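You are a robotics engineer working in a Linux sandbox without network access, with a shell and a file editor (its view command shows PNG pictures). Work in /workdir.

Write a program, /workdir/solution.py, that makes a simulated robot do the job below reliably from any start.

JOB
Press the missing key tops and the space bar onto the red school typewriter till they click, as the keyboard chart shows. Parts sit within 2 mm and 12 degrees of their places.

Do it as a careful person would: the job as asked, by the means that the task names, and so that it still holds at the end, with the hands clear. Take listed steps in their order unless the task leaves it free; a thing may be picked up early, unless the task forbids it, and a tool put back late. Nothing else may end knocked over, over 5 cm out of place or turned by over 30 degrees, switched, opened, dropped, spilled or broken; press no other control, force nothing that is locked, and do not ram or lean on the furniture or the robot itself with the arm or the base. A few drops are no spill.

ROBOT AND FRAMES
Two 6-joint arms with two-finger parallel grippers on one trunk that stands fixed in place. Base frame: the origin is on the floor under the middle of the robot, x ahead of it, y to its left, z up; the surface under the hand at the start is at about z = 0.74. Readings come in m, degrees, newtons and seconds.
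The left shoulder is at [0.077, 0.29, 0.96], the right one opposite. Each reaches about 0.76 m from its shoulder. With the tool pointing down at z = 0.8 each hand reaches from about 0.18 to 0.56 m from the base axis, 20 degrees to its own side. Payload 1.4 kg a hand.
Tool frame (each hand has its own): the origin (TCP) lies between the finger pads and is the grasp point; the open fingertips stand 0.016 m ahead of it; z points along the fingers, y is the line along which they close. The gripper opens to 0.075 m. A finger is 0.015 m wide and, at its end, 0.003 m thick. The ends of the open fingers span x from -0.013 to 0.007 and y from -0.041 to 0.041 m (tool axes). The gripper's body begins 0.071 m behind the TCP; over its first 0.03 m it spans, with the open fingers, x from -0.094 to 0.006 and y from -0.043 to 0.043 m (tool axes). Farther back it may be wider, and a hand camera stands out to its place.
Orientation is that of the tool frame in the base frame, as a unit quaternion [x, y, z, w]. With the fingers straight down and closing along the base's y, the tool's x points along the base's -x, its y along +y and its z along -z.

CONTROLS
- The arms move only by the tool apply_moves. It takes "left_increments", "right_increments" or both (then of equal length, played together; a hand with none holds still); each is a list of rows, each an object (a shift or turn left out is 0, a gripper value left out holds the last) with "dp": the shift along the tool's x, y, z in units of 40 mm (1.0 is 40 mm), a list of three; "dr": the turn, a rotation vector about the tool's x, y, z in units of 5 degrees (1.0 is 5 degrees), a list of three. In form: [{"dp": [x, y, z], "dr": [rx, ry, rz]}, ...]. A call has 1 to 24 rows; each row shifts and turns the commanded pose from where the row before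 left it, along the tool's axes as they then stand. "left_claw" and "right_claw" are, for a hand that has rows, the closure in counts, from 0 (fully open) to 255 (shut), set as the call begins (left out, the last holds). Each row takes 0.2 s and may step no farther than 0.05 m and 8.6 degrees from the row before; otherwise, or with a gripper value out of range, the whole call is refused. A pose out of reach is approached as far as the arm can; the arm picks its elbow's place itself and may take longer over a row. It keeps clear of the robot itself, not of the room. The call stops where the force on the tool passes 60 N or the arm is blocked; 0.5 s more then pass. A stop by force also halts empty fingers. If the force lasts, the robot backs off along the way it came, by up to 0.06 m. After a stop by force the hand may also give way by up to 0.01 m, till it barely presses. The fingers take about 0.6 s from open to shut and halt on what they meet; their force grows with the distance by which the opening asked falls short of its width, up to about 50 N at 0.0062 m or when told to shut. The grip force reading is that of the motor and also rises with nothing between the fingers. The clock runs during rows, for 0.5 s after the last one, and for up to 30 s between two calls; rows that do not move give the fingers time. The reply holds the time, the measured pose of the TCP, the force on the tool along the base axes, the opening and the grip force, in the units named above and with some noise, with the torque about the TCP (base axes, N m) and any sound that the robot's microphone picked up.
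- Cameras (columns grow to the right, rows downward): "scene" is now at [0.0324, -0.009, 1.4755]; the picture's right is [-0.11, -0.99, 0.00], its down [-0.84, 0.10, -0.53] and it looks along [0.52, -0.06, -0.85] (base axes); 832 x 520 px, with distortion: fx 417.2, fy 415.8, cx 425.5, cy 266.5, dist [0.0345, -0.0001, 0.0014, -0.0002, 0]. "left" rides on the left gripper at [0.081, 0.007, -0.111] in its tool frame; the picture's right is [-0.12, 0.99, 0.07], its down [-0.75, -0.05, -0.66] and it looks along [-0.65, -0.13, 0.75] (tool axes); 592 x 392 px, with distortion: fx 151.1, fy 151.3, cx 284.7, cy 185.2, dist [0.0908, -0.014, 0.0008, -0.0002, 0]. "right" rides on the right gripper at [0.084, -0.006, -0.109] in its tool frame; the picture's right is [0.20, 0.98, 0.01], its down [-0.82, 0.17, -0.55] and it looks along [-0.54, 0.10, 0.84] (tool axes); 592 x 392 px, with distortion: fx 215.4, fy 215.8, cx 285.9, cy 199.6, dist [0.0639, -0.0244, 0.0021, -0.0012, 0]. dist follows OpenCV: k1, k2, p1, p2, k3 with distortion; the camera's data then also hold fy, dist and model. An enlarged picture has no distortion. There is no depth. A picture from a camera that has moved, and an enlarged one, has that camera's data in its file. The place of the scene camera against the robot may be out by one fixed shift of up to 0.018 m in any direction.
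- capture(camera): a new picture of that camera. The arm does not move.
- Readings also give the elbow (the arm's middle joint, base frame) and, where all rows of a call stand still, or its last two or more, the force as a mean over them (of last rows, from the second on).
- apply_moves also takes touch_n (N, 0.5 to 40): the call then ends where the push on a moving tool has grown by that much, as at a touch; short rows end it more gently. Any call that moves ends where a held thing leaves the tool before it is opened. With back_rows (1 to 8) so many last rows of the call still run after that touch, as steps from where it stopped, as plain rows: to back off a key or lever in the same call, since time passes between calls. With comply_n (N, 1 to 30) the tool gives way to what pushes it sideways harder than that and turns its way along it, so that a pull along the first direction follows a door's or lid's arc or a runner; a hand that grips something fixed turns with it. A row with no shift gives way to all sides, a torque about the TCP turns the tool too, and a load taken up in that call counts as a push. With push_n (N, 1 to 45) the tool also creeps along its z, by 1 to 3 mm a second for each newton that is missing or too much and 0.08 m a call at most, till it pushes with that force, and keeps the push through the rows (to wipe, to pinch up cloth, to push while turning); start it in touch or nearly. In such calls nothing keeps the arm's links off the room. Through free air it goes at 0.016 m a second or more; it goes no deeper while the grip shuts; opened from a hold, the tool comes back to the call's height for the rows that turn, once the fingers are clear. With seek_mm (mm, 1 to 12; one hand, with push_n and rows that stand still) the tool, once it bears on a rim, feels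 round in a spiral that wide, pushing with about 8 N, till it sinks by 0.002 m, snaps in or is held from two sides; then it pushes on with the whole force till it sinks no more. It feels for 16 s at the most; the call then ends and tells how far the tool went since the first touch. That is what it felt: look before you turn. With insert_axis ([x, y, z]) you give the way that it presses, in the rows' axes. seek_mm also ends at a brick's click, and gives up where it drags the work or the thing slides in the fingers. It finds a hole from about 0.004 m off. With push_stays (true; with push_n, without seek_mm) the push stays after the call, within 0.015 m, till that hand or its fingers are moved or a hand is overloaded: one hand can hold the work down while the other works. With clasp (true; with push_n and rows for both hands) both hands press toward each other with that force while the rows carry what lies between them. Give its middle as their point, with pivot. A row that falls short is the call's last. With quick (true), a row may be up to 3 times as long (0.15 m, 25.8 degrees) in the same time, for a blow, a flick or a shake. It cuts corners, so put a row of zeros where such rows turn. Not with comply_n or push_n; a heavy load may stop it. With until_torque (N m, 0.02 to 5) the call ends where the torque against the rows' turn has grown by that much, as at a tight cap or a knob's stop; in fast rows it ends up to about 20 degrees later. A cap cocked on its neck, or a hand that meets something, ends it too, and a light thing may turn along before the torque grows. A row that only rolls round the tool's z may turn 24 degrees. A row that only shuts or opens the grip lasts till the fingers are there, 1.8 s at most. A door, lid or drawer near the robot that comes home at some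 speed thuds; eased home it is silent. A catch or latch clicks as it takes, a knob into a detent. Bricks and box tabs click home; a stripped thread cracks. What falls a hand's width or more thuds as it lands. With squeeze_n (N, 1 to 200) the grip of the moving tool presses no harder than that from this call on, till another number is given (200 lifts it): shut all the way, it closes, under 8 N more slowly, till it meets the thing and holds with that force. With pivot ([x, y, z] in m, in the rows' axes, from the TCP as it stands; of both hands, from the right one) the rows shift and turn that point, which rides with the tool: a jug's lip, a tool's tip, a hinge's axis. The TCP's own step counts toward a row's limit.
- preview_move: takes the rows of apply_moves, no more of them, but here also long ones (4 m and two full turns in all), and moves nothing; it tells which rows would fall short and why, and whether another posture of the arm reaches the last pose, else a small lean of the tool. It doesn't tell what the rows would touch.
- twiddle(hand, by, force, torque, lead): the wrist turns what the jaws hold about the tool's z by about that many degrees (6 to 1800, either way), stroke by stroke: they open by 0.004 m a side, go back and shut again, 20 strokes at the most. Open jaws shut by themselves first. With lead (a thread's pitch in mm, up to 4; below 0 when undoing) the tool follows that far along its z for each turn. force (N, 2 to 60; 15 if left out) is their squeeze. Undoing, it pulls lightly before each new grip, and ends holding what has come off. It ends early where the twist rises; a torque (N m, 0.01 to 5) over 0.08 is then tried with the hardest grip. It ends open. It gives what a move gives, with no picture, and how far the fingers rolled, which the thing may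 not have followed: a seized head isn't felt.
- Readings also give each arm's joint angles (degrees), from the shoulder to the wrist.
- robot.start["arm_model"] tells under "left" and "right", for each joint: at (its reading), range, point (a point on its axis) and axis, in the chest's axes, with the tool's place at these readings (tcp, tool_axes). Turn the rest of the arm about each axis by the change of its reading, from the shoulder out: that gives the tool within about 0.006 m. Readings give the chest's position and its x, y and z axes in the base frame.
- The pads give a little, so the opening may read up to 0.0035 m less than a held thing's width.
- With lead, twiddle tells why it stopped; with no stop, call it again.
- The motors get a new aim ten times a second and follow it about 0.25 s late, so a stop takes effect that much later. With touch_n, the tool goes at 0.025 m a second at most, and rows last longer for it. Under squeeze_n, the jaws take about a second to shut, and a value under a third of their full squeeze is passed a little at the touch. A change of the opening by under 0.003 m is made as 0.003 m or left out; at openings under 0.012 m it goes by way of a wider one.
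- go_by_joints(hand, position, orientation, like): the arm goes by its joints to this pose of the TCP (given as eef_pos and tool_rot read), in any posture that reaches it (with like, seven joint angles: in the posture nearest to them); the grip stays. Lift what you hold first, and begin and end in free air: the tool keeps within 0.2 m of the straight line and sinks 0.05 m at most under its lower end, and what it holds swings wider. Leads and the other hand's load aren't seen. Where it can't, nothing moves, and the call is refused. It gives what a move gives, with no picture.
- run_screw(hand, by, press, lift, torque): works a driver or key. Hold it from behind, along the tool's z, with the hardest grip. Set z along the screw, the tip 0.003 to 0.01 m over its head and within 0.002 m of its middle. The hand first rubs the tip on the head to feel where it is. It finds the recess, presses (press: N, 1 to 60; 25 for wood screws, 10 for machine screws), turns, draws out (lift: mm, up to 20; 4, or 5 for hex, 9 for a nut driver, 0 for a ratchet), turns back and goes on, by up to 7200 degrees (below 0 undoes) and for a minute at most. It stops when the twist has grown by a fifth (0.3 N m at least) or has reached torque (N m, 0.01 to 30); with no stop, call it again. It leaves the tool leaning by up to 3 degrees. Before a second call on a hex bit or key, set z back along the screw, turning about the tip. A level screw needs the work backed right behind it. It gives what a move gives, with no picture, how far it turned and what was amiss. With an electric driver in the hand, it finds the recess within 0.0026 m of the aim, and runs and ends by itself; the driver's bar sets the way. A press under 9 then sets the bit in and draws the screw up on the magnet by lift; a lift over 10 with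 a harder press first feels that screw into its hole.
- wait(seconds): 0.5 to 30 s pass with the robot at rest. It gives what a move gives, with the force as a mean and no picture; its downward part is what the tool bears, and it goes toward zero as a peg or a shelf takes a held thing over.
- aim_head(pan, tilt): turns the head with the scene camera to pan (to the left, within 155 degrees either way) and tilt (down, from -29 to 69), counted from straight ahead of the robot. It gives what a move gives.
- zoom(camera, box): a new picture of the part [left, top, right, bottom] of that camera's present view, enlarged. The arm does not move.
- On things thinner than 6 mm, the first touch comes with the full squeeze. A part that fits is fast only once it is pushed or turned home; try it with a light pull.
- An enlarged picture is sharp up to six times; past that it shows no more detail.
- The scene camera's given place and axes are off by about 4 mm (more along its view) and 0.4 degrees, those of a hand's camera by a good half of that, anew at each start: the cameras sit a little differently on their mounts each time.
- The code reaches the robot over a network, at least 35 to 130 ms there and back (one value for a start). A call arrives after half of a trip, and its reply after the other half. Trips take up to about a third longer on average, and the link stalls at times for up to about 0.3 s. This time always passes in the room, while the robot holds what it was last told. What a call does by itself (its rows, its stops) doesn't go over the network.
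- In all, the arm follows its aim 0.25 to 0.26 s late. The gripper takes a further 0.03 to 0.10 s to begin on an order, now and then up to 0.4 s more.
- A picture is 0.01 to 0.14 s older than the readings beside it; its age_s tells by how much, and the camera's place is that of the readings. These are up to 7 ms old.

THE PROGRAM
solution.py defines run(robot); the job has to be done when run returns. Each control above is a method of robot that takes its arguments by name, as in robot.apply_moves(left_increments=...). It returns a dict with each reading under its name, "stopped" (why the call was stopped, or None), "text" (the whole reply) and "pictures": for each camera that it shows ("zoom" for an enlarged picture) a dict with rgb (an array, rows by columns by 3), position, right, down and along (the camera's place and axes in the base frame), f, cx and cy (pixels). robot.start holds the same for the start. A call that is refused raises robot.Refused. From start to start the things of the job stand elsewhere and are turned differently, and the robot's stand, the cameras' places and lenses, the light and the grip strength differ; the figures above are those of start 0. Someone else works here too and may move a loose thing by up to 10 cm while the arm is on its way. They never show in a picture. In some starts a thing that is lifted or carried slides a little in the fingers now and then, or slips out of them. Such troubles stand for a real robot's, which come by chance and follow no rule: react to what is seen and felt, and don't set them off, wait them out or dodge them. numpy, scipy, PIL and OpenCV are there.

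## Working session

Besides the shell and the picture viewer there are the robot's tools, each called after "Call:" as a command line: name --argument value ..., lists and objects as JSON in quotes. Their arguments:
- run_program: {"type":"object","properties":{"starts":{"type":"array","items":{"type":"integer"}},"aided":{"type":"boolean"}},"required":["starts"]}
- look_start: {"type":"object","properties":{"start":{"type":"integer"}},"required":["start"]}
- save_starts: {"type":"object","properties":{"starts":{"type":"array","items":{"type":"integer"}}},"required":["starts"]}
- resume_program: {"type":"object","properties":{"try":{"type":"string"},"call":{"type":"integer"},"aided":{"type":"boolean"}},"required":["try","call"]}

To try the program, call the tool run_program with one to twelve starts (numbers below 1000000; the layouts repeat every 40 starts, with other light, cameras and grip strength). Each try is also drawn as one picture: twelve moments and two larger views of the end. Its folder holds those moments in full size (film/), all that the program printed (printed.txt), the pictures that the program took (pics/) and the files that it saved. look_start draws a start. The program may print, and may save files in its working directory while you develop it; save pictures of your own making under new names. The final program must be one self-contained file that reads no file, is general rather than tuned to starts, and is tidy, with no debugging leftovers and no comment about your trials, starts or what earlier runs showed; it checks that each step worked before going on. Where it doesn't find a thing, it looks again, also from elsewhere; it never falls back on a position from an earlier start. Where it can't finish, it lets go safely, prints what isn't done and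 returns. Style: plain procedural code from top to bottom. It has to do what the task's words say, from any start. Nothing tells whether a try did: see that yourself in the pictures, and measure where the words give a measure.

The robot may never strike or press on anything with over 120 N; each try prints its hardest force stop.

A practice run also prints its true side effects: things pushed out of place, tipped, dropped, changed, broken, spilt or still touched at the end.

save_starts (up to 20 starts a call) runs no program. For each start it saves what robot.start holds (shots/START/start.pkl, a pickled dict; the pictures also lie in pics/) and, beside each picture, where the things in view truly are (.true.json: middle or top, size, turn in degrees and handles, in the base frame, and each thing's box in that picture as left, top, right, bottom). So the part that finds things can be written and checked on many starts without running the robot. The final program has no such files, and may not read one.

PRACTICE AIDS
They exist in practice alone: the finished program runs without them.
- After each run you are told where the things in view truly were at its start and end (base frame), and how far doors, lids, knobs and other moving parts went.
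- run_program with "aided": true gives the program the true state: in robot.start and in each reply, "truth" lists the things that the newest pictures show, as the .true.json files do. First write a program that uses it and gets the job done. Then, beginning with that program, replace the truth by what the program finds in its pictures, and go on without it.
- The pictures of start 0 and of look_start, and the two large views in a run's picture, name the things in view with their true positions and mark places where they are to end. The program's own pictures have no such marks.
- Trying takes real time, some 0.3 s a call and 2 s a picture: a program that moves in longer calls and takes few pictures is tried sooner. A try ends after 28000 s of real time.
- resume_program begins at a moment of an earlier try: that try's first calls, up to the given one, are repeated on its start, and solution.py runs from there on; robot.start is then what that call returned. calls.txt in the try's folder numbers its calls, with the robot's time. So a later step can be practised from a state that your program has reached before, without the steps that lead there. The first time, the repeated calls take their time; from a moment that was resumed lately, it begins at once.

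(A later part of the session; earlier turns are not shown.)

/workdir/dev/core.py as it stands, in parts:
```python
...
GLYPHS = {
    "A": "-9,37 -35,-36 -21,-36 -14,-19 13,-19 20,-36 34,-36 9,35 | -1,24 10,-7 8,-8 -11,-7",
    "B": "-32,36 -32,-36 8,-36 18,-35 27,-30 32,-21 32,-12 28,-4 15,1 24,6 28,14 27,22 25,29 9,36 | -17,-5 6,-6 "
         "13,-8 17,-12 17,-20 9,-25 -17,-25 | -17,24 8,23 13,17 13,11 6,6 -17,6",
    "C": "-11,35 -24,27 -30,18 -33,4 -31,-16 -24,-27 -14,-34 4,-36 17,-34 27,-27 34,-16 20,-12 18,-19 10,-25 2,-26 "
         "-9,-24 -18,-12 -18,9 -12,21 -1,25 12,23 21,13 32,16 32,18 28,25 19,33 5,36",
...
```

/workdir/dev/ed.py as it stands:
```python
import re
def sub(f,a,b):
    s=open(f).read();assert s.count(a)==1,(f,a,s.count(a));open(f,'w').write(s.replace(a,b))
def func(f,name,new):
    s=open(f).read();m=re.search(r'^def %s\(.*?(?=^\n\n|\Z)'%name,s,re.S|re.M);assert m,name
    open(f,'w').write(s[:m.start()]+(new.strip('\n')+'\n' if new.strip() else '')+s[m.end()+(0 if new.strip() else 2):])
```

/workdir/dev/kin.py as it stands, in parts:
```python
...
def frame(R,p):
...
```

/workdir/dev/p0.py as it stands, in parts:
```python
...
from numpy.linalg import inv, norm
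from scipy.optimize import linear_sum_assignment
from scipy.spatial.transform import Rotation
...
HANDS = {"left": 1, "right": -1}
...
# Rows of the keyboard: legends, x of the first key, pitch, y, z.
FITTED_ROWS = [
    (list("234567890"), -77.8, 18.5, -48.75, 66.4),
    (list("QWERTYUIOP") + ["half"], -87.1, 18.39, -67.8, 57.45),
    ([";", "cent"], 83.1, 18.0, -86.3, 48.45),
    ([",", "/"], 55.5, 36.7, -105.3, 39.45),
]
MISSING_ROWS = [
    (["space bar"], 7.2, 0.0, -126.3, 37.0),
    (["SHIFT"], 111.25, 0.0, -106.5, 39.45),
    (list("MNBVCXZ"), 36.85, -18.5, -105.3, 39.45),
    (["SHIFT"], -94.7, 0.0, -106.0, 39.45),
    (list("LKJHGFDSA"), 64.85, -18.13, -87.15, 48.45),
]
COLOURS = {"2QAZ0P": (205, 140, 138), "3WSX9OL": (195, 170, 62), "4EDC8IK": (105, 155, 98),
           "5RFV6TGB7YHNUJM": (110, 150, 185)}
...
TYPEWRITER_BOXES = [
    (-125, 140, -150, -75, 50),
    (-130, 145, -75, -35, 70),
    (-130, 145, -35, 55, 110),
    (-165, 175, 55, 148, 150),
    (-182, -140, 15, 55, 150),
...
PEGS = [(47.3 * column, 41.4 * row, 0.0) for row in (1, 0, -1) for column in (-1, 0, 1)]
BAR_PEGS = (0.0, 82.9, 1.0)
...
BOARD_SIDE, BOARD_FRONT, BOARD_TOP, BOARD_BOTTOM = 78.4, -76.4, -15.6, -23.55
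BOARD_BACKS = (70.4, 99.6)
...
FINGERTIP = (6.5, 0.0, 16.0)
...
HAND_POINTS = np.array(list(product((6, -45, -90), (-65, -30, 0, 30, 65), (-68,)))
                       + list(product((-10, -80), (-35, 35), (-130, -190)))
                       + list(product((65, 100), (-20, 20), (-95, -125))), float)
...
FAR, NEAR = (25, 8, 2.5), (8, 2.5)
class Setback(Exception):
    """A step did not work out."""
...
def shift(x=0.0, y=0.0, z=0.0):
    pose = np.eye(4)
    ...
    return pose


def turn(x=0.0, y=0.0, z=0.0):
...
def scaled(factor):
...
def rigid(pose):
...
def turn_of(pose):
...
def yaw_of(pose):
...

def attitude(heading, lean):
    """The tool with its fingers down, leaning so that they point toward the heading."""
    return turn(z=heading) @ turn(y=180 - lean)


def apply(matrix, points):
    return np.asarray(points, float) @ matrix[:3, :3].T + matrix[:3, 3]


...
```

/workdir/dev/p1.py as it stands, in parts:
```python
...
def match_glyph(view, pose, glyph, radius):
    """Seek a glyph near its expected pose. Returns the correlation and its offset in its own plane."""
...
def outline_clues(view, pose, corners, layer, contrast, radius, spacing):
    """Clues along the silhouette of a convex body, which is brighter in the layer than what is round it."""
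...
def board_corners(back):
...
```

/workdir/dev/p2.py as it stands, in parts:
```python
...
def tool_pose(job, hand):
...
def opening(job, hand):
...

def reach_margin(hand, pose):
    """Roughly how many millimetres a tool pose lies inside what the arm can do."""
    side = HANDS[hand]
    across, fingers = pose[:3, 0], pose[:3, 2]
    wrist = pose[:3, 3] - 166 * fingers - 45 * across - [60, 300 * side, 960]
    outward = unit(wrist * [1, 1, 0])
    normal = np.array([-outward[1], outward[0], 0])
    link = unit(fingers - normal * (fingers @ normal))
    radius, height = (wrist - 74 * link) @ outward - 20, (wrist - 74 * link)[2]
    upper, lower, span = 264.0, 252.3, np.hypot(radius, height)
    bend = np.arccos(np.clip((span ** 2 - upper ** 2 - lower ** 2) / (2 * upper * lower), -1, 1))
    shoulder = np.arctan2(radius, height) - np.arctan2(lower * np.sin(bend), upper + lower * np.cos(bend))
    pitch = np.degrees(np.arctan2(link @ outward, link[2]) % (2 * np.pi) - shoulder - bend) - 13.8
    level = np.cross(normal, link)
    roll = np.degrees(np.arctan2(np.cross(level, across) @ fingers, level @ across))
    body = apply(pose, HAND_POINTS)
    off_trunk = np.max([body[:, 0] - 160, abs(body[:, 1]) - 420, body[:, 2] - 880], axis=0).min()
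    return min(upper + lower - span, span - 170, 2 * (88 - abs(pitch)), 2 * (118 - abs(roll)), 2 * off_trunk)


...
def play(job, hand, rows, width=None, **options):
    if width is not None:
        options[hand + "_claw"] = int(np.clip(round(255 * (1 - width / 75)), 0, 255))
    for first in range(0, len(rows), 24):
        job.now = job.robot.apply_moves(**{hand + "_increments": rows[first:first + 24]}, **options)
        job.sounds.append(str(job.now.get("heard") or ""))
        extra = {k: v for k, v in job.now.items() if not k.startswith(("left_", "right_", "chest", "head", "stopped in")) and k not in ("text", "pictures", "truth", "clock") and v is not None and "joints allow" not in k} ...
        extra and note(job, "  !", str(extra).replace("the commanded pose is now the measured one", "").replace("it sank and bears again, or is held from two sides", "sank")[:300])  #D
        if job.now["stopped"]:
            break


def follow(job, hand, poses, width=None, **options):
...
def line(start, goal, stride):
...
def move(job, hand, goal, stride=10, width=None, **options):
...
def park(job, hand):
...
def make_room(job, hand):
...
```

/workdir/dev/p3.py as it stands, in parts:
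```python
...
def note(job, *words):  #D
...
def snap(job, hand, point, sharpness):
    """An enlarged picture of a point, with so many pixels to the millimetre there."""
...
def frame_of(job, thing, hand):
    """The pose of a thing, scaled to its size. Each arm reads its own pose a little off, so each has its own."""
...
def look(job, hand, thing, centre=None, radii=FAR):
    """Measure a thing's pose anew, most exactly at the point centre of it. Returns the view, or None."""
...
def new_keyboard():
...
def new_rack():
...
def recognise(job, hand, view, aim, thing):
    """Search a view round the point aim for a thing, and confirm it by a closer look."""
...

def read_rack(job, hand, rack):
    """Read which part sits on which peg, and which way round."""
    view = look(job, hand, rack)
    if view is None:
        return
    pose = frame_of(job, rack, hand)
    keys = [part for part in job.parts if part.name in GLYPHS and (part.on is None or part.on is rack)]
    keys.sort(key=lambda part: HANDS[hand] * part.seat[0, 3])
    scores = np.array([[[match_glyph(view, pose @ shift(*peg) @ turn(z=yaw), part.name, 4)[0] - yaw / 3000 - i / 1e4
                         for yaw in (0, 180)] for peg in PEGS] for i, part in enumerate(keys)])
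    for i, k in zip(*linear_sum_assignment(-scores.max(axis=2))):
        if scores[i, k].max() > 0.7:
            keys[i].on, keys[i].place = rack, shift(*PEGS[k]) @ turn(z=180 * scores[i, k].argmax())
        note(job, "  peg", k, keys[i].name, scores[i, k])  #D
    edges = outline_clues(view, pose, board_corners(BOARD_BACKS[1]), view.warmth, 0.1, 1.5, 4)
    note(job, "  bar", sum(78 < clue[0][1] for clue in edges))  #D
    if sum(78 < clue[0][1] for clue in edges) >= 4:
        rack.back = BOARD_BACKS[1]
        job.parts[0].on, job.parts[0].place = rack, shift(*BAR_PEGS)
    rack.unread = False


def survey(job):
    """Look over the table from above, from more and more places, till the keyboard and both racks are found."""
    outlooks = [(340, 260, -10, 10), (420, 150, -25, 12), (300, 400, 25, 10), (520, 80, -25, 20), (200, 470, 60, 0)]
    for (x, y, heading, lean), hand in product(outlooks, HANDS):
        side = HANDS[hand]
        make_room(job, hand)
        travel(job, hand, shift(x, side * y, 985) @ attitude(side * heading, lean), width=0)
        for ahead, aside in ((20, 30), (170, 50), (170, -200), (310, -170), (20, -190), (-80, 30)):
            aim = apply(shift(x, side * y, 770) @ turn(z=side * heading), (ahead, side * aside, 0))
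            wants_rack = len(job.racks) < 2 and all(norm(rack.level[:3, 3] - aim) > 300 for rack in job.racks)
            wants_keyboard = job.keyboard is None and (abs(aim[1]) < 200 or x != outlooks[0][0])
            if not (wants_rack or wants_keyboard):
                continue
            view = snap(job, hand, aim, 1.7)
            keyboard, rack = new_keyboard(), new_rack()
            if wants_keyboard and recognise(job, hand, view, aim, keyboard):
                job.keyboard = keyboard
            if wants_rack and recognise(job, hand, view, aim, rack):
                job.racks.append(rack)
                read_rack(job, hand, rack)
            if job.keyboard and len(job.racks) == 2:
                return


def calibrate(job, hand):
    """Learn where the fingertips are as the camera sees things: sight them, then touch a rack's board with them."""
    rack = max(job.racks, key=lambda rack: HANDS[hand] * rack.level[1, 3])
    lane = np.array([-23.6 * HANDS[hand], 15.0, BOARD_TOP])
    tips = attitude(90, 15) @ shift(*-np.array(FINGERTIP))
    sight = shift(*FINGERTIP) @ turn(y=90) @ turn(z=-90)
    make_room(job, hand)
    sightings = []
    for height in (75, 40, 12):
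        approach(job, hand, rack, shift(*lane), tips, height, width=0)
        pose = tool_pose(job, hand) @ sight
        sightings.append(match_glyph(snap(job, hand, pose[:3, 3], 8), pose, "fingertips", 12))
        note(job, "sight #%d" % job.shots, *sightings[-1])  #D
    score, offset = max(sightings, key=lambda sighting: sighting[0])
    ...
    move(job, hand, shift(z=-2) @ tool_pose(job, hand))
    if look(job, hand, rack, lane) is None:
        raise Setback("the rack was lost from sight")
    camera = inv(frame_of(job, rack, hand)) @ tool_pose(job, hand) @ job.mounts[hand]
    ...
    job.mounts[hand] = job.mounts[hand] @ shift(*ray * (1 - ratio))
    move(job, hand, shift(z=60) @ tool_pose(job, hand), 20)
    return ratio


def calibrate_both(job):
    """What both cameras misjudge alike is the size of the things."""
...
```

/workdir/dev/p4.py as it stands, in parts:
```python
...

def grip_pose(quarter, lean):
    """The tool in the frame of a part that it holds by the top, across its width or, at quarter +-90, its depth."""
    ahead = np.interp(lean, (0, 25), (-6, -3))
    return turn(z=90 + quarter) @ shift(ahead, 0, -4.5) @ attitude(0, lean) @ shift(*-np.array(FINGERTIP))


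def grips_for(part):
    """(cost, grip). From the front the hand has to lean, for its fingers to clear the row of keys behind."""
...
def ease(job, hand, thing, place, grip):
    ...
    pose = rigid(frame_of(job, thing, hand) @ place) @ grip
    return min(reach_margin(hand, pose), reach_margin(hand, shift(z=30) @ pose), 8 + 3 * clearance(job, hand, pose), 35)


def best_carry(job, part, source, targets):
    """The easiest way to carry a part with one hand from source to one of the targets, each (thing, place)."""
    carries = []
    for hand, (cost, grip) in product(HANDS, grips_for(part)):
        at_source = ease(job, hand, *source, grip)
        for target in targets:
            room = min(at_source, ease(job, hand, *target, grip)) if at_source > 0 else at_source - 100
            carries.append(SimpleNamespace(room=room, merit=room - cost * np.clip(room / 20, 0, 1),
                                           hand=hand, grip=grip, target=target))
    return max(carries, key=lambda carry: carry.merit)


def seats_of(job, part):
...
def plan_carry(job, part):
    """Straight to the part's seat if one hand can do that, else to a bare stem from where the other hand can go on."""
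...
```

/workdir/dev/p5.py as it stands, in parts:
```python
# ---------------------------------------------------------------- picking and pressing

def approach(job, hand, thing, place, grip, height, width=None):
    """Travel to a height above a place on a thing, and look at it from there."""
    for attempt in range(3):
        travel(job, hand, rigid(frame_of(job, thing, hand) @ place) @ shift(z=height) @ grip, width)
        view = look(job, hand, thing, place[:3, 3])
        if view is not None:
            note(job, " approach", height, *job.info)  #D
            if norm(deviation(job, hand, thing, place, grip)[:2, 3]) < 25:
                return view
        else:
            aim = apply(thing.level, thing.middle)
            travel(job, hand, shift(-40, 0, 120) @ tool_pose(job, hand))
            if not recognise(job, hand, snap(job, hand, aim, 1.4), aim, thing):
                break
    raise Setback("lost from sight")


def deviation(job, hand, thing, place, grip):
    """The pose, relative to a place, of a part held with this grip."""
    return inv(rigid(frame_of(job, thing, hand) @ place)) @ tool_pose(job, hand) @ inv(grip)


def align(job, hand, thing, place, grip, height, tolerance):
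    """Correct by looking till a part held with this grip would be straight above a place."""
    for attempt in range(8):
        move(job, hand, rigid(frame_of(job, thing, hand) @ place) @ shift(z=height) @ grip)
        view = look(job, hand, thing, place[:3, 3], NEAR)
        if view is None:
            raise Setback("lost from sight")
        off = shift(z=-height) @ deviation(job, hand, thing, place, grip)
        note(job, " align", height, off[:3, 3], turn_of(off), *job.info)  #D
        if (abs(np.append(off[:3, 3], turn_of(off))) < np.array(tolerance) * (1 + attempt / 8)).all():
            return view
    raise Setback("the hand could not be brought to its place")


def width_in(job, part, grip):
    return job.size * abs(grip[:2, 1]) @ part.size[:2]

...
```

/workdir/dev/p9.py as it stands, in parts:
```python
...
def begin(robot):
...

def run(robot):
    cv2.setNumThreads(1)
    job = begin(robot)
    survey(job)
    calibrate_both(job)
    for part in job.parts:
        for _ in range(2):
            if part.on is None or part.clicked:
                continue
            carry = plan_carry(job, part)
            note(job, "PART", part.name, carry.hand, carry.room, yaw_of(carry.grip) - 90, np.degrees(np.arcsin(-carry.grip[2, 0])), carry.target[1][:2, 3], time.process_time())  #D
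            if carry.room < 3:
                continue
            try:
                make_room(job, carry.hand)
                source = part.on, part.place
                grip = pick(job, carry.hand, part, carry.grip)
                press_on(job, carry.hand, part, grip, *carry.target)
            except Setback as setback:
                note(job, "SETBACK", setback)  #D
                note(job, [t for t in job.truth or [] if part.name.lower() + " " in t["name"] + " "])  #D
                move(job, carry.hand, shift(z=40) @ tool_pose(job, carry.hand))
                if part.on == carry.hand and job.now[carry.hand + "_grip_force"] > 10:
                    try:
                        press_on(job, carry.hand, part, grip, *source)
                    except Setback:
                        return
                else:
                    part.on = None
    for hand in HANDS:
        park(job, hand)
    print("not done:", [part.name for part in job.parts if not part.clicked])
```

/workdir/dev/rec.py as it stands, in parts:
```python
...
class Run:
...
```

```bash
cd /workdir/dev && python3 - <<'E'
from ed import *
sub('p0.py','from scipy.optimize','from scipy.ndimage import minimum_filter\nfrom scipy.optimize')
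s=open('p0.py').read()
a=s.index('FITTED_ROWS = [');b=s.index('COLOURS =')
s=s[:a]+'''FITTED_ROWS = [
    (list("234567890"), -77.7, 18.49, -48.75, 66.4),
    (list("QWERTYUIOP") + ["half"], -87.1, 18.39, -67.8, 57.45),
    ([";", "cent"], 83.1, 17.95, -86.35, 48.5),
    ([",", "/"], 55.5, 36.75, -105.25, 39.5),
]
MISSING_ROWS = [
    (["space bar"], 8.0, 0.0, -124.6, 37.0),
    (["SHIFT"], 111.05, 0.0, -106.2, 39.5),
    (list("MNBVCXZ"), 36.95, -18.49, -105.05, 39.5),
    (["SHIFT"], -94.1, 0.0, -106.2, 39.5),
    (list("LKJHGFDSA"), 65.0, -18.13, -86.35, 48.5),
]
'''+s[b:]
open('p0.py','w').write(s)
func('p0.py','attitude','''
def attitude(heading, lean):
    """The tool with its fingers down, leaning so that they point toward the heading. Also takes arrays."""
    angles = np.stack(np.broadcast_arrays(heading, 180 - np.asarray(lean)), axis=-1)
    poses = np.tile(np.eye(4), (angles.size // 2, 1, 1))
    poses[:, :3, :3] = Rotation.from_euler("ZY", angles.reshape(-1, 2), degrees=True).as_matrix()
    return poses.reshape(*angles.shape[:-1], 4, 4)
''')
func('p0.py','unit','''
def unit(vectors):
    return vectors / norm(vectors, axis=-1, keepdims=True)


def dot(first, second):
    return (first * second).sum(axis=-1)


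def carried(poses, points):
    """Where points of the hand are, for any array of tool poses."""
    return points @ np.swapaxes(poses[..., :3, :3], -1, -2) + poses[..., None, :3, 3]
''')
func('p2.py','reach_margin','''
def reach_margin(hand, poses):
    """Roughly how many millimetres tool poses lie inside what the arm can do."""
    across, fingers = poses[..., :3, 0], poses[..., :3, 2]
    wrist = poses[..., :3, 3] - 166 * fingers - 45 * across - shoulder_of(hand)
    outward = unit(wrist * [1, 1, 0])
    normal = np.cross([0, 0, 1], outward)
    link = unit(fingers - normal * dot(fingers, normal)[..., None])
    radius, height = dot(wrist - 74 * link, outward) - 20, (wrist - 74 * link)[..., 2]
    upper, lower, span = 264.0, 252.3, np.hypot(radius, height)
    bend = np.arccos(np.clip((span ** 2 - upper ** 2 - lower ** 2) / (2 * upper * lower), -1, 1))
    shoulder = np.arctan2(radius, height) - np.arctan2(lower * np.sin(bend), upper + lower * np.cos(bend))
    pitch = np.degrees(np.arctan2(dot(link, outward), link[..., 2]) % (2 * np.pi) - shoulder - bend) - 13.8
    level = np.cross(normal, link)
    roll = np.degrees(np.arctan2(dot(np.cross(level, across), fingers), dot(level, across)))
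    x, y, z = np.moveaxis(carried(poses, HAND_POINTS), -1, 0)
    off_trunk = np.max([x - 160, abs(y) - 420, z - 880], axis=0).min(axis=-1)
    return np.min([upper + lower - span, span - 170, 2 * (88 - abs(pitch)), 2 * (118 - abs(roll)), 2 * off_trunk], axis=0)
''')
sub('p2.py','def reach_margin','''def shoulder_of(hand):
    return np.array([60.0, 300.0 * HANDS[hand], 960.0])


def reach_margin''')
func('p2.py','clearance','''
def clearance(job, hand, poses, points=HAND_POINTS):
    """How far points of the hand stay from the typewriter."""
    if job.keyboard is None:
        return np.full(poses.shape[:-2], np.inf)
    x, y, z = np.moveaxis(carried(inv(frame_of(job, job.keyboard, hand)) @ poses, points), -1, 0)
    return np.min([np.max([left - x, x - right, front - y, y - back, z - top], axis=0).min(axis=-1)
                   for left, right, front, back, top in TYPEWRITER_BOXES], axis=0)
''')
sub('p2.py','''        if job.now["stopped"]:
            break''','''        if job.now["stopped"] or "out of reach" in job.now["text"]:
            break''')
sub('p2.py','"stopped in"))','"stopped in", "stops so"))')
sub('p2.py','''.replace("it sank and bears again, or is held from two sides", "sank")''','''.replace("the force on the tool changed by as much as was asked; the commanded pose now lies on the row's line, as far along as the tool got", "touch").replace("approached as far as the arm can", "")''')
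func('p2.py','travel','''
def plan_way(job, hand, start, goal):
    """Poses along the straight way, raised, drawn in and leaned wherever the typewriter or the arm's reach ask for it."""
    ends = np.array([[*pose[:3, 3], yaw_of(pose), np.degrees(np.arctan2(-pose[2, 0], -pose[2, 2]))]
                     for pose in (start, goal)])
    way = ends[1] - ends[0]
    shares = np.pad(np.linspace(0, 1, int(max(norm(way[:3]) / 30, norm(way[3:]) / 6)) + 2), 7, mode="edge")
    straight = ends[0] + np.outer(shares, way)
    rise, pull, lean = np.mgrid[0:200:20, 0:140:20, -10:25:5]
    inward = unit((shoulder_of(hand) - straight[:, :3]) * [1, 1, 0])
    span = 65 if job.parts[0].on == hand else 12
    tips = np.array([(span * np.cos(angle) * side, 0, 22 + span * np.sin(angle) * side)
                     for side, angle in product((-1, -0.5, 0, 0.5, 1), -np.radians(ends[:, 4]))])
    lowest = min(start[2, 3], goal[2, 3], 810)
    layers, totals = [], [np.where((rise == 0) & (pull == 0) & (lean == 0), 0, np.inf)]
    for (*place, heading, leaning), back, share in zip(straight, inward, shares):
        poses = attitude(heading, leaning + lean)
        poses[..., :3, 3] = place + pull[..., None] * back + rise[..., None] * [0, 0, 1]
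        from_ends = np.minimum(*(norm(poses[..., :2, 3] - end[:2], axis=-1) + abs(heading - end[3]) for end in ends))
        room = clearance(job, hand, poses, np.vstack([HAND_POINTS, tips]))
        lacks = [3 * (12 - reach_margin(hand, poses)), np.minimum(20 + from_ends / 3, 40) - room,
                 lowest + np.minimum(from_ends / 3, 15) - poses[..., 2, 3]]
        cost = (np.maximum(lacks, 0) ** 2).sum(axis=0) + (rise + pull + 4 * abs(lean)) / 4
        layers.append(poses)
        totals.append(cost + minimum_filter(totals[-1], 3))
    slants = [turn_of(inv(attitude(*end[3:])) @ pose) for end, pose in zip(ends, (start, goal))]
    way, chosen = [goal], totals[0]
    for poses, total, share in zip(layers[::-1], totals[::-1], shares[::-1]):
        best = np.unravel_index((total + minimum_filter(chosen, 3)).argmin(), total.shape)
        chosen = np.full(total.shape, np.inf)
        chosen[best] = 0
        way.append(poses[best] @ turn(*(1 - share) * slants[0] + share * slants[1]))
    return [start] + way[::-1]


def travel(job, hand, goal, width=None):
    """Go through the air, turning the hand by way of straight ahead."""
    way = plan_way(job, hand, tool_pose(job, hand), goal)
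    follow(job, hand, [pose for before, after in zip(way, way[1:]) if not np.allclose(before, after)
                       for pose in line(before, after, 45)], width)
    if job.now["stopped"] or norm(tool_pose(job, hand)[:3, 3] - goal[:3, 3]) > 40:
        raise Setback("the hand did not get there")
''')
func('p3.py','read_rack','''
def overlook(job, hand, thing):
    """Look at a thing from well above, where the fingers hide nothing of it."""
    middle = apply(frame_of(job, thing, hand), thing.middle)
    bearing = np.degrees(np.arctan2(*(middle - shoulder_of(hand))[1::-1]))
    swing, lean = np.mgrid[-45:46:15, 0:50:5].reshape(2, -1)
    poses = shift(*middle) @ attitude(bearing + swing, lean) @ shift(-21, 0, -190)
    facing = np.cos(np.radians(bearing + swing - yaw_of(thing.level) - 90))
    merit = np.minimum(reach_margin(hand, poses), 30) + np.minimum(clearance(job, hand, poses), 60) + 5 * facing - lean / 5
    make_room(job, hand)
    travel(job, hand, poses[merit.argmax()])
    view = look(job, hand, thing)
    if view is None and recognise(job, hand, snap(job, hand, middle, 1.4), middle, thing):
        view = look(job, hand, thing)
    if view is None:
        raise Setback("lost from sight")
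    note(job, " overlook", hand, swing[merit.argmax()], lean[merit.argmax()], *job.info)  #D
    return view


def read_rack(job, hand, rack):
    """Read which part sits on which peg, and which way round."""
    view = overlook(job, hand, rack)
    pose = frame_of(job, rack, hand)
    keys = [part for part in job.parts if part.name in GLYPHS and (part.on is None or part.on is rack)]
    keys.sort(key=lambda part: HANDS[hand] * part.seat[0, 3])
    scores = np.array([[[match_glyph(view, pose @ shift(*peg) @ turn(z=yaw), part.name, 4)[0] - yaw / 3000 - i / 1e4
                         for yaw in (0, 180)] for peg in PEGS] for i, part in enumerate(keys)])
    for i, k in zip(*linear_sum_assignment(-np.maximum(scores.max(axis=2), 0.7))):
        if scores[i, k].max() > 0.8:
            keys[i].on, keys[i].place = rack, shift(*PEGS[k]) @ turn(z=180 * scores[i, k].argmax())
        scores[i, k].max() < 0.88 and note(job, "  peg", k, keys[i].name, scores[i, k])  #D
    edges = outline_clues(view, pose, board_corners(BOARD_BACKS[1]), view.warmth, 0.1, 1.5, 4)
    note(job, "  bar", sum(78 < clue[0][1] for clue in edges))  #D
    if sum(78 < clue[0][1] for clue in edges) >= 4:
        rack.back = BOARD_BACKS[1]
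        job.parts[0].on, job.parts[0].place = rack, shift(*BAR_PEGS)
    rack.unread = False


def nearer_hand(thing):
    return min(HANDS, key=lambda hand: norm(thing.level[:3, 3] - shoulder_of(hand)))
''')
func('p3.py','survey','''
def survey(job):
    """Look over the table from above, from more and more places, till the keyboard and both racks are found."""
    outlooks = [(320, 260, -10, 2), (420, 150, -25, 12), (300, 400, 25, 5), (520, 80, -25, 20), (200, 470, 60, 0)]
    for (x, y, heading, lean), hand in product(outlooks, HANDS):
        side = HANDS[hand]
        make_room(job, hand)
        travel(job, hand, shift(x, side * y, 985) @ attitude(side * heading, lean), width=0)
        for ahead, aside in ((10, 40), (170, 50), (170, -200), (310, -170), (20, -190), (-80, 30)):
            aim = apply(shift(x, side * y, 770) @ turn(z=side * heading), (ahead, side * aside, 0))
            wants_rack = len(job.racks) < 2 and all(norm(rack.level[:3, 3] - aim) > 320 for rack in job.racks)
            wants_keyboard = job.keyboard is None and (abs(aim[1]) < 200 or x != outlooks[0][0])
            if not (wants_rack or wants_keyboard):
                continue
            view = snap(job, hand, aim, 1.7)
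            keyboard, rack = new_keyboard(), new_rack()
            if wants_keyboard and recognise(job, hand, view, aim, keyboard):
                job.keyboard = keyboard
            if wants_rack and recognise(job, hand, view, aim, rack):
                if all(norm(rack.level[:3, 3] - other.level[:3, 3]) > 140 for other in job.racks):
                    job.racks.append(rack)
            if job.keyboard and len(job.racks) == 2:
                return
''')
sub('p3.py','''    lane = np.array([-23.6 * HANDS[hand], 15.0, BOARD_TOP])
    tips = attitude(90, 15) @ shift(*-np.array(FINGERTIP))
''','''    stances = product([np.array([x, y, BOARD_TOP]) for y in (15, -25) for x in (-23.6, 23.6)],
                      [attitude(90, lean) @ shift(*-np.array(FINGERTIP)) for lean in (15, 25, 8)])
    lane, tips = max(stances, key=lambda stance: ease(job, hand, rack, shift(*stance[0]), stance[1], 75))
''')
sub('p3.py','''    make_room(job, hand)
    sightings = []''','''    read_rack(job, hand, rack)
    sightings = []''')
sub('p3.py','''    move(job, hand, shift(z=60) @ tool_pose(job, hand), 20)
    return ratio''','''    move(job, hand, shift(z=60) @ tool_pose(job, hand), 20)
    overlook(job, hand, job.keyboard)
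    return ratio''')
func('p4.py','ease','''
def ease(job, hand, thing, place, grips, height=30):
    """How much room the arm has to work at a place, and so high above it, with a grip or an array of them."""
    poses = rigid(frame_of(job, thing, hand) @ place) @ grips
    margins = [reach_margin(hand, poses), reach_margin(hand, shift(z=height) @ poses), 8 + 3 * clearance(job, hand, poses)]
    return np.minimum(np.min(margins, axis=0), 35)
''')
func('p4.py','best_carry','''
def best_carry(job, part, source, targets):
    """The easiest way to carry a part with one hand from source to one of the targets, each (thing, place)."""
    costs, grips = (np.array(column) for column in zip(*grips_for(part)))
    carries = []
    for hand, target in product(HANDS, targets):
        room = np.minimum(ease(job, hand, *source, grips), ease(job, hand, *target, grips))
        merit = room - costs * np.clip(room / 20, 0, 1)
        best = merit.argmax()
        carries.append(SimpleNamespace(room=room[best], merit=merit[best], hand=hand, grip=grips[best], target=target))
    return max(carries, key=lambda carry: carry.merit)
''')
sub('p4.py','(-6, -3))','(-5, -2))')
sub('p4.py','shift(ahead, 0, -4.5)','shift(ahead, 0, -depth)')
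sub('p4.py','def grip_pose(quarter, lean):','def grip_pose(quarter, lean, depth=4.3):')
open('p5.py','w').write('''# ---------------------------------------------------------------- picking and pressing

def above(job, hand, thing, place, grip, height):
    return rigid(frame_of(job, thing, hand) @ place) @ shift(z=height) @ grip


def deviation(job, hand, thing, place, grip):
    """The pose, relative to a place, of a part held with this grip."""
    return inv(rigid(frame_of(job, thing, hand) @ place)) @ tool_pose(job, hand) @ inv(grip)


def lift(job, hand, thing, height, stride=7, **options):
    move(job, hand, shift(*height * unit(frame_of(job, thing, hand)[:3, 2])) @ tool_pose(job, hand), stride, **options)


def approach(job, hand, thing, place, grip, height, width=None):
    """Travel to a height above a place on a thing, and look at it from there."""
    for attempt in range(4):
        travel(job, hand, above(job, hand, thing, place, grip, height), width)
        view = look(job, hand, thing, place[:3, 3])
        view and note(job, " approach", height, *job.info)  #D
        if view is None:
            overlook(job, hand, thing)
        elif norm(deviation(job, hand, thing, place, grip)[:2, 3]) < 25:
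            return view
    raise Setback("lost from sight")


def look_closely(job, hand, thing, place):
    view = look(job, hand, thing, place[:3, 3], NEAR)
    if view is None:
        raise Setback("lost from sight")
    return view


def align(job, hand, thing, place, grip, height, tolerance, width=None):
    """Correct by looking till a part held with this grip would be straight above a place.

    Each correction comes in from the same side, so that the joints' friction and play stay the same.
    """
    for attempt in range(8):
        goal = above(job, hand, thing, place, grip, height)
        aside = unit(np.cross([0, 0, 1], goal[:3, 3] - shoulder_of(hand)))
        detour = shift(*2.5 * aside + [0, 0, 5]) @ goal
        if job.mode == 0: move(job, hand, goal, 10, width)  #D
        if job.mode == 2: detour = detour @ turn(0.8, 0, 0.8)  #D
        job.mode and follow(job, hand, line(tool_pose(job, hand), detour, 10) + [detour] + line(detour, goal, 3), width)
        view = look_closely(job, hand, thing, place)
        off = shift(z=-height) @ deviation(job, hand, thing, place, grip)
        note(job, " align", height, off[:3, 3], turn_of(off), *job.info, "m%d a%d" % (job.mode, attempt))  #D
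        if (abs(np.append(off[:3, 3], turn_of(off))) < np.array(tolerance) * (1 + attempt / 8)).all():
            return view
    raise Setback("the hand could not be brought to its place")


def width_in(job, part, grip):
    return job.size * abs(grip[:2, 1]) @ part.size[:2]


def pick(job, hand, part, grip):
    """Take a part from where it sits. Returns the tool's pose in the part's frame."""
    thing, place, width = part.on, part.place, width_in(job, part, grip)
    view = approach(job, hand, thing, place, grip, 35, width + 11)
    if part.name in GLYPHS:
        score, offset = match_glyph(view, frame_of(job, thing, hand) @ place, part.name, 4)
        note(job, " on peg", score, offset)  #D
        if score < 0.62:
            part.on = None
            raise Setback("it is no longer in its place")
    align(job, hand, thing, place, grip, 9, (2.5, 2.5, 3, 3, 3, 3))
    align(job, hand, thing, place, grip, 0, (0.8, 0.8, 0.6, 2, 2, 2))
    play(job, hand, [{}] * 6, 0, squeeze_n=6)
    if abs(opening(job, hand) - width) > 1.2 or look(job, hand, thing, place[:3, 3], NEAR) is None:
        note(job, " opening", opening(job, hand))  #D
        play(job, hand, [{}] * 4, width + 11)
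        raise Setback("the fingers did not close on it")
    part.on = hand
    held = inv(tool_pose(job, hand)) @ rigid(frame_of(job, thing, hand) @ place)
    note(job, " gripped", opening(job, hand), width, job.now[hand + "_grip_force"], held[:3, 3], turn_of(held @ grip), *job.info)  #D
    squared = turn(y=turn_of(held @ grip)[1]) @ inv(grip)
    squared[:3, 3] = held[:3, 3] * [1, 0, 1]
    lift(job, hand, thing, 35, 5, width=0, squeeze_n=12 if part.name in GLYPHS else 20)
    return inv(squared)


def check_hold(job, hand, part, grip):
    pose = tool_pose(job, hand) @ inv(grip) @ scaled(job.size)
    view = snap(job, hand, pose[:3, 3], 8 if part.name in GLYPHS else 3)
    pickle.dump(dict(n=job.shots, held=pose, name=part.name), job.dump)  #D
    note(job, " held #%d" % job.shots, opening(job, hand), job.now[hand + "_grip_force"], *(match_glyph(view, pose, part.name, 5) if part.name in GLYPHS else ()))  #D
    if opening(job, hand) < width_in(job, part, grip) - 2.2:
        part.on = None
        raise Setback("it slipped from the fingers")


def set_down(job, hand, part, grip, thing, place):
    """Lower a held part till its stem is in the socket, and let it go there.

    The camera cannot tell how the part has shifted along the line of sight, so that is where the hand feels for the stem.
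    """
    tolerance = (0.7, 0.7, 1.2, 2, 2, 2) if part.name in GLYPHS else (0.7, 0.7, 1.2, 2, 0.7, 0.5)
    approach(job, hand, thing, place, grip, 45)
    align(job, hand, thing, place, grip, 16, (2.5, 2.5, 3, 3, 3, 3))
    sight = unit((grip @ job.mounts[hand])[:3, 3])
    for slide in (0, 0, 1.6, -1.6, 3.2, -3.2):
        trial = shift(*slide * sight) @ grip
        align(job, hand, thing, place, trial, 8, tolerance)
        check_hold(job, hand, part, grip)
        for _ in range(3):
            move(job, hand, above(job, hand, thing, place, trial, 2.8), 2)
            look_closely(job, hand, thing, place)
            off = deviation(job, hand, thing, place, trial)
            note(job, " lower", slide, off[:3, 3], turn_of(off), job.now[hand + "_force"], *job.info)  #D
            if off[2, 3] < 3.9:
                play(job, hand, [{}] * 4, opening(job, hand) + 4.5)
                note(job, " released", job.now[hand + "_force"], opening(job, hand), job.now[hand + "_grip_force"])  #D
                part.on, part.place = thing, place @ shift(z=0.6 * (thing is job.keyboard))
                lift(job, hand, thing, 22, 4)
                return
        lift(job, hand, thing, 9)
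    raise Setback("its socket did not find the stem")


def press_home(job, hand, part, grip):
    """Press a part that sits on its stem with the shut fingertips till it clicks."""
    keyboard = job.keyboard
    tips = shift(z=-apply(grip, FINGERTIP)[2]) @ grip
    view = look_closely(job, hand, keyboard, part.place)
    if part.name in GLYPHS:
        score, offset = match_glyph(view, frame_of(job, keyboard, hand) @ part.place, part.name, 4)
        note(job, " sits #%d" % job.shots, score, offset)  #D
        if score < 0.62:
            part.on = None
            raise Setback("it fell off its stem")
    for force in (18, 28, 38):
        align(job, hand, keyboard, part.place, tips, 5, (1.5, 1.5, 2.5, 4, 4, 4), width=0)
        job.sounds.clear()
        down = -unit(frame_of(job, keyboard, hand)[:3, 2]) @ tool_pose(job, hand)[:3, :3]
        play(job, hand, [{"dp": (down / 20).tolist()}] * 22, touch_n=force)
        look(job, hand, keyboard, part.place[:3, 3], NEAR); off = deviation(job, hand, keyboard, part.place, tips)  #D
        note(job, " pushed", off[:3, 3], turn_of(off), job.now[hand + "_force"], force, *job.info)  #D
        lift(job, hand, keyboard, 30 + force / 2, 10)
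        part.clicked = "snap" in "".join(job.sounds).split("pop")[-1]
        if part.clicked:
            part.place = part.place @ shift(z=-0.6)
            break
    view = look(job, hand, keyboard, part.place[:3, 3], NEAR)  #D
    note(job, " SEATED", part.name[-5:].strip(), part.clicked, *(match_glyph(view, frame_of(job, keyboard, hand) @ part.place, part.name, 5) if part.name in GLYPHS and view else (1,)), *job.info)  #D


''')
sub('p5.py','part.name[-5:].strip()','part.name.split()[-1]')
func('p9.py','run','''
def run(robot):
    cv2.setNumThreads(1)
    job = begin(robot)
    job.mode = 0  #D
    survey(job)
    calibrate_both(job)
    for part in job.parts:
        job.mode = (job.mode + 1) % 3  #D
        for _ in range(2):
            if part.on is None or part.clicked or (part.on is job.keyboard and norm(part.place[:2, 3] - part.seat[:2, 3]) < 1):
                continue
            carry = plan_carry(job, part)
            note(job, "PART", part.name, carry.hand, carry.room, yaw_of(carry.grip) - 90, np.degrees(np.arcsin(-carry.grip[2, 0])), carry.target[1][:2, 3], time.process_time())  #D
            if carry.room < 3:
                break
            try:
                make_room(job, carry.hand)
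                source = part.on, part.place
                grip = pick(job, carry.hand, part, carry.grip)
                set_down(job, carry.hand, part, grip, *carry.target)
                if norm(part.place[:2, 3] - part.seat[:2, 3]) < 1:
                    press_home(job, carry.hand, part, carry.grip)
            except Setback as setback:
                note(job, "SETBACK", setback)  #D
                move(job, carry.hand, shift(z=30) @ tool_pose(job, carry.hand))
                if part.on == carry.hand:
                    try:
                        set_down(job, carry.hand, part, grip, *source)
                    except Setback:
                        return
    for hand in HANDS:
        park(job, hand)
    print("not done:", [part.name for part in job.parts if not part.clicked])
''')
E
python3 build.py; cat > t2.py <<'E'
from rec import *
import time
R=Run('017_start10')
job=SimpleNamespace(size=.9375,keyboard=new_keyboard(),parts=[SimpleNamespace(on='right')]);job.keyboard.level=shift(606,53,748)@turn(z=-95)
start=shift(z=35)@R.shot[29]['tool']
for yaw in (0,180):
    goal=rigid(frame_of(job,job.keyboard,'right')@shift(7,-126,37)@turn(z=yaw))@shift(z=45)@grip_pose(-90,20)
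    t=time.time();w=plan_way(job,'right',start,goal);print(time.time()-t)
    w=[b for a,b in zip(w,w[1:]) if not np.allclose(a,b)]
    print(*['%s %d %d r%d c%d;'%(p[:3,3].round().astype(int),yaw_of(p),np.degrees(np.arcsin(-p[2,0])),reach_margin('right',p),clearance(job,'right',p)) for p in w[::1+yaw//90]])
E
python3 t2.py
```

```text
0.05366230010986328
[ 536 -185  824] -76 22 r24 c37; [ 510 -165  846] -78 27 r21 c53; [ 484 -147  868] -80 21 r21 c80; [ 459 -132  870] -82 21 r18 c83; [ 436 -118  851] -84 16 r13 c66; [ 413 -105  833] -86 11 r8 c80; [409 -84 835] -88 10 r-2 c88; [404 -62 837] -90 10 r-12 c92; [400 -41 839] -92 10 r-22 c96; [396 -18 841] -95 9 r-31 c99; [411  -6 861] -95 9 r-32 c97; [427   7 881] -95 9 r-32 c101; [442  20 881] -95 9 r-32 c101; [457  33 861] -95 9 r-32 c80; [473  46 861] -95 15 r-35 c78; [488  59 841] -95 20 r-64 c54;
0.08152055740356445
[ 561 -197  823] -68 22 r12 c31; [ 552 -168  845] -50 22 r22 c36; [ 525 -145  847] -32 22 r52 c56; [ 517 -117  869] -15 21 r53 c80; [527 -81 911] 2 21 r22 c109; [518 -52 913] 20 21 r19 c111; [493 -33 915] 37 20 r29 c113; [485  -5 877] 55 20 r32 c89; [477  23 859] 73 20 r21 c74; [488  55 861] 84 29 r18 c69;
```

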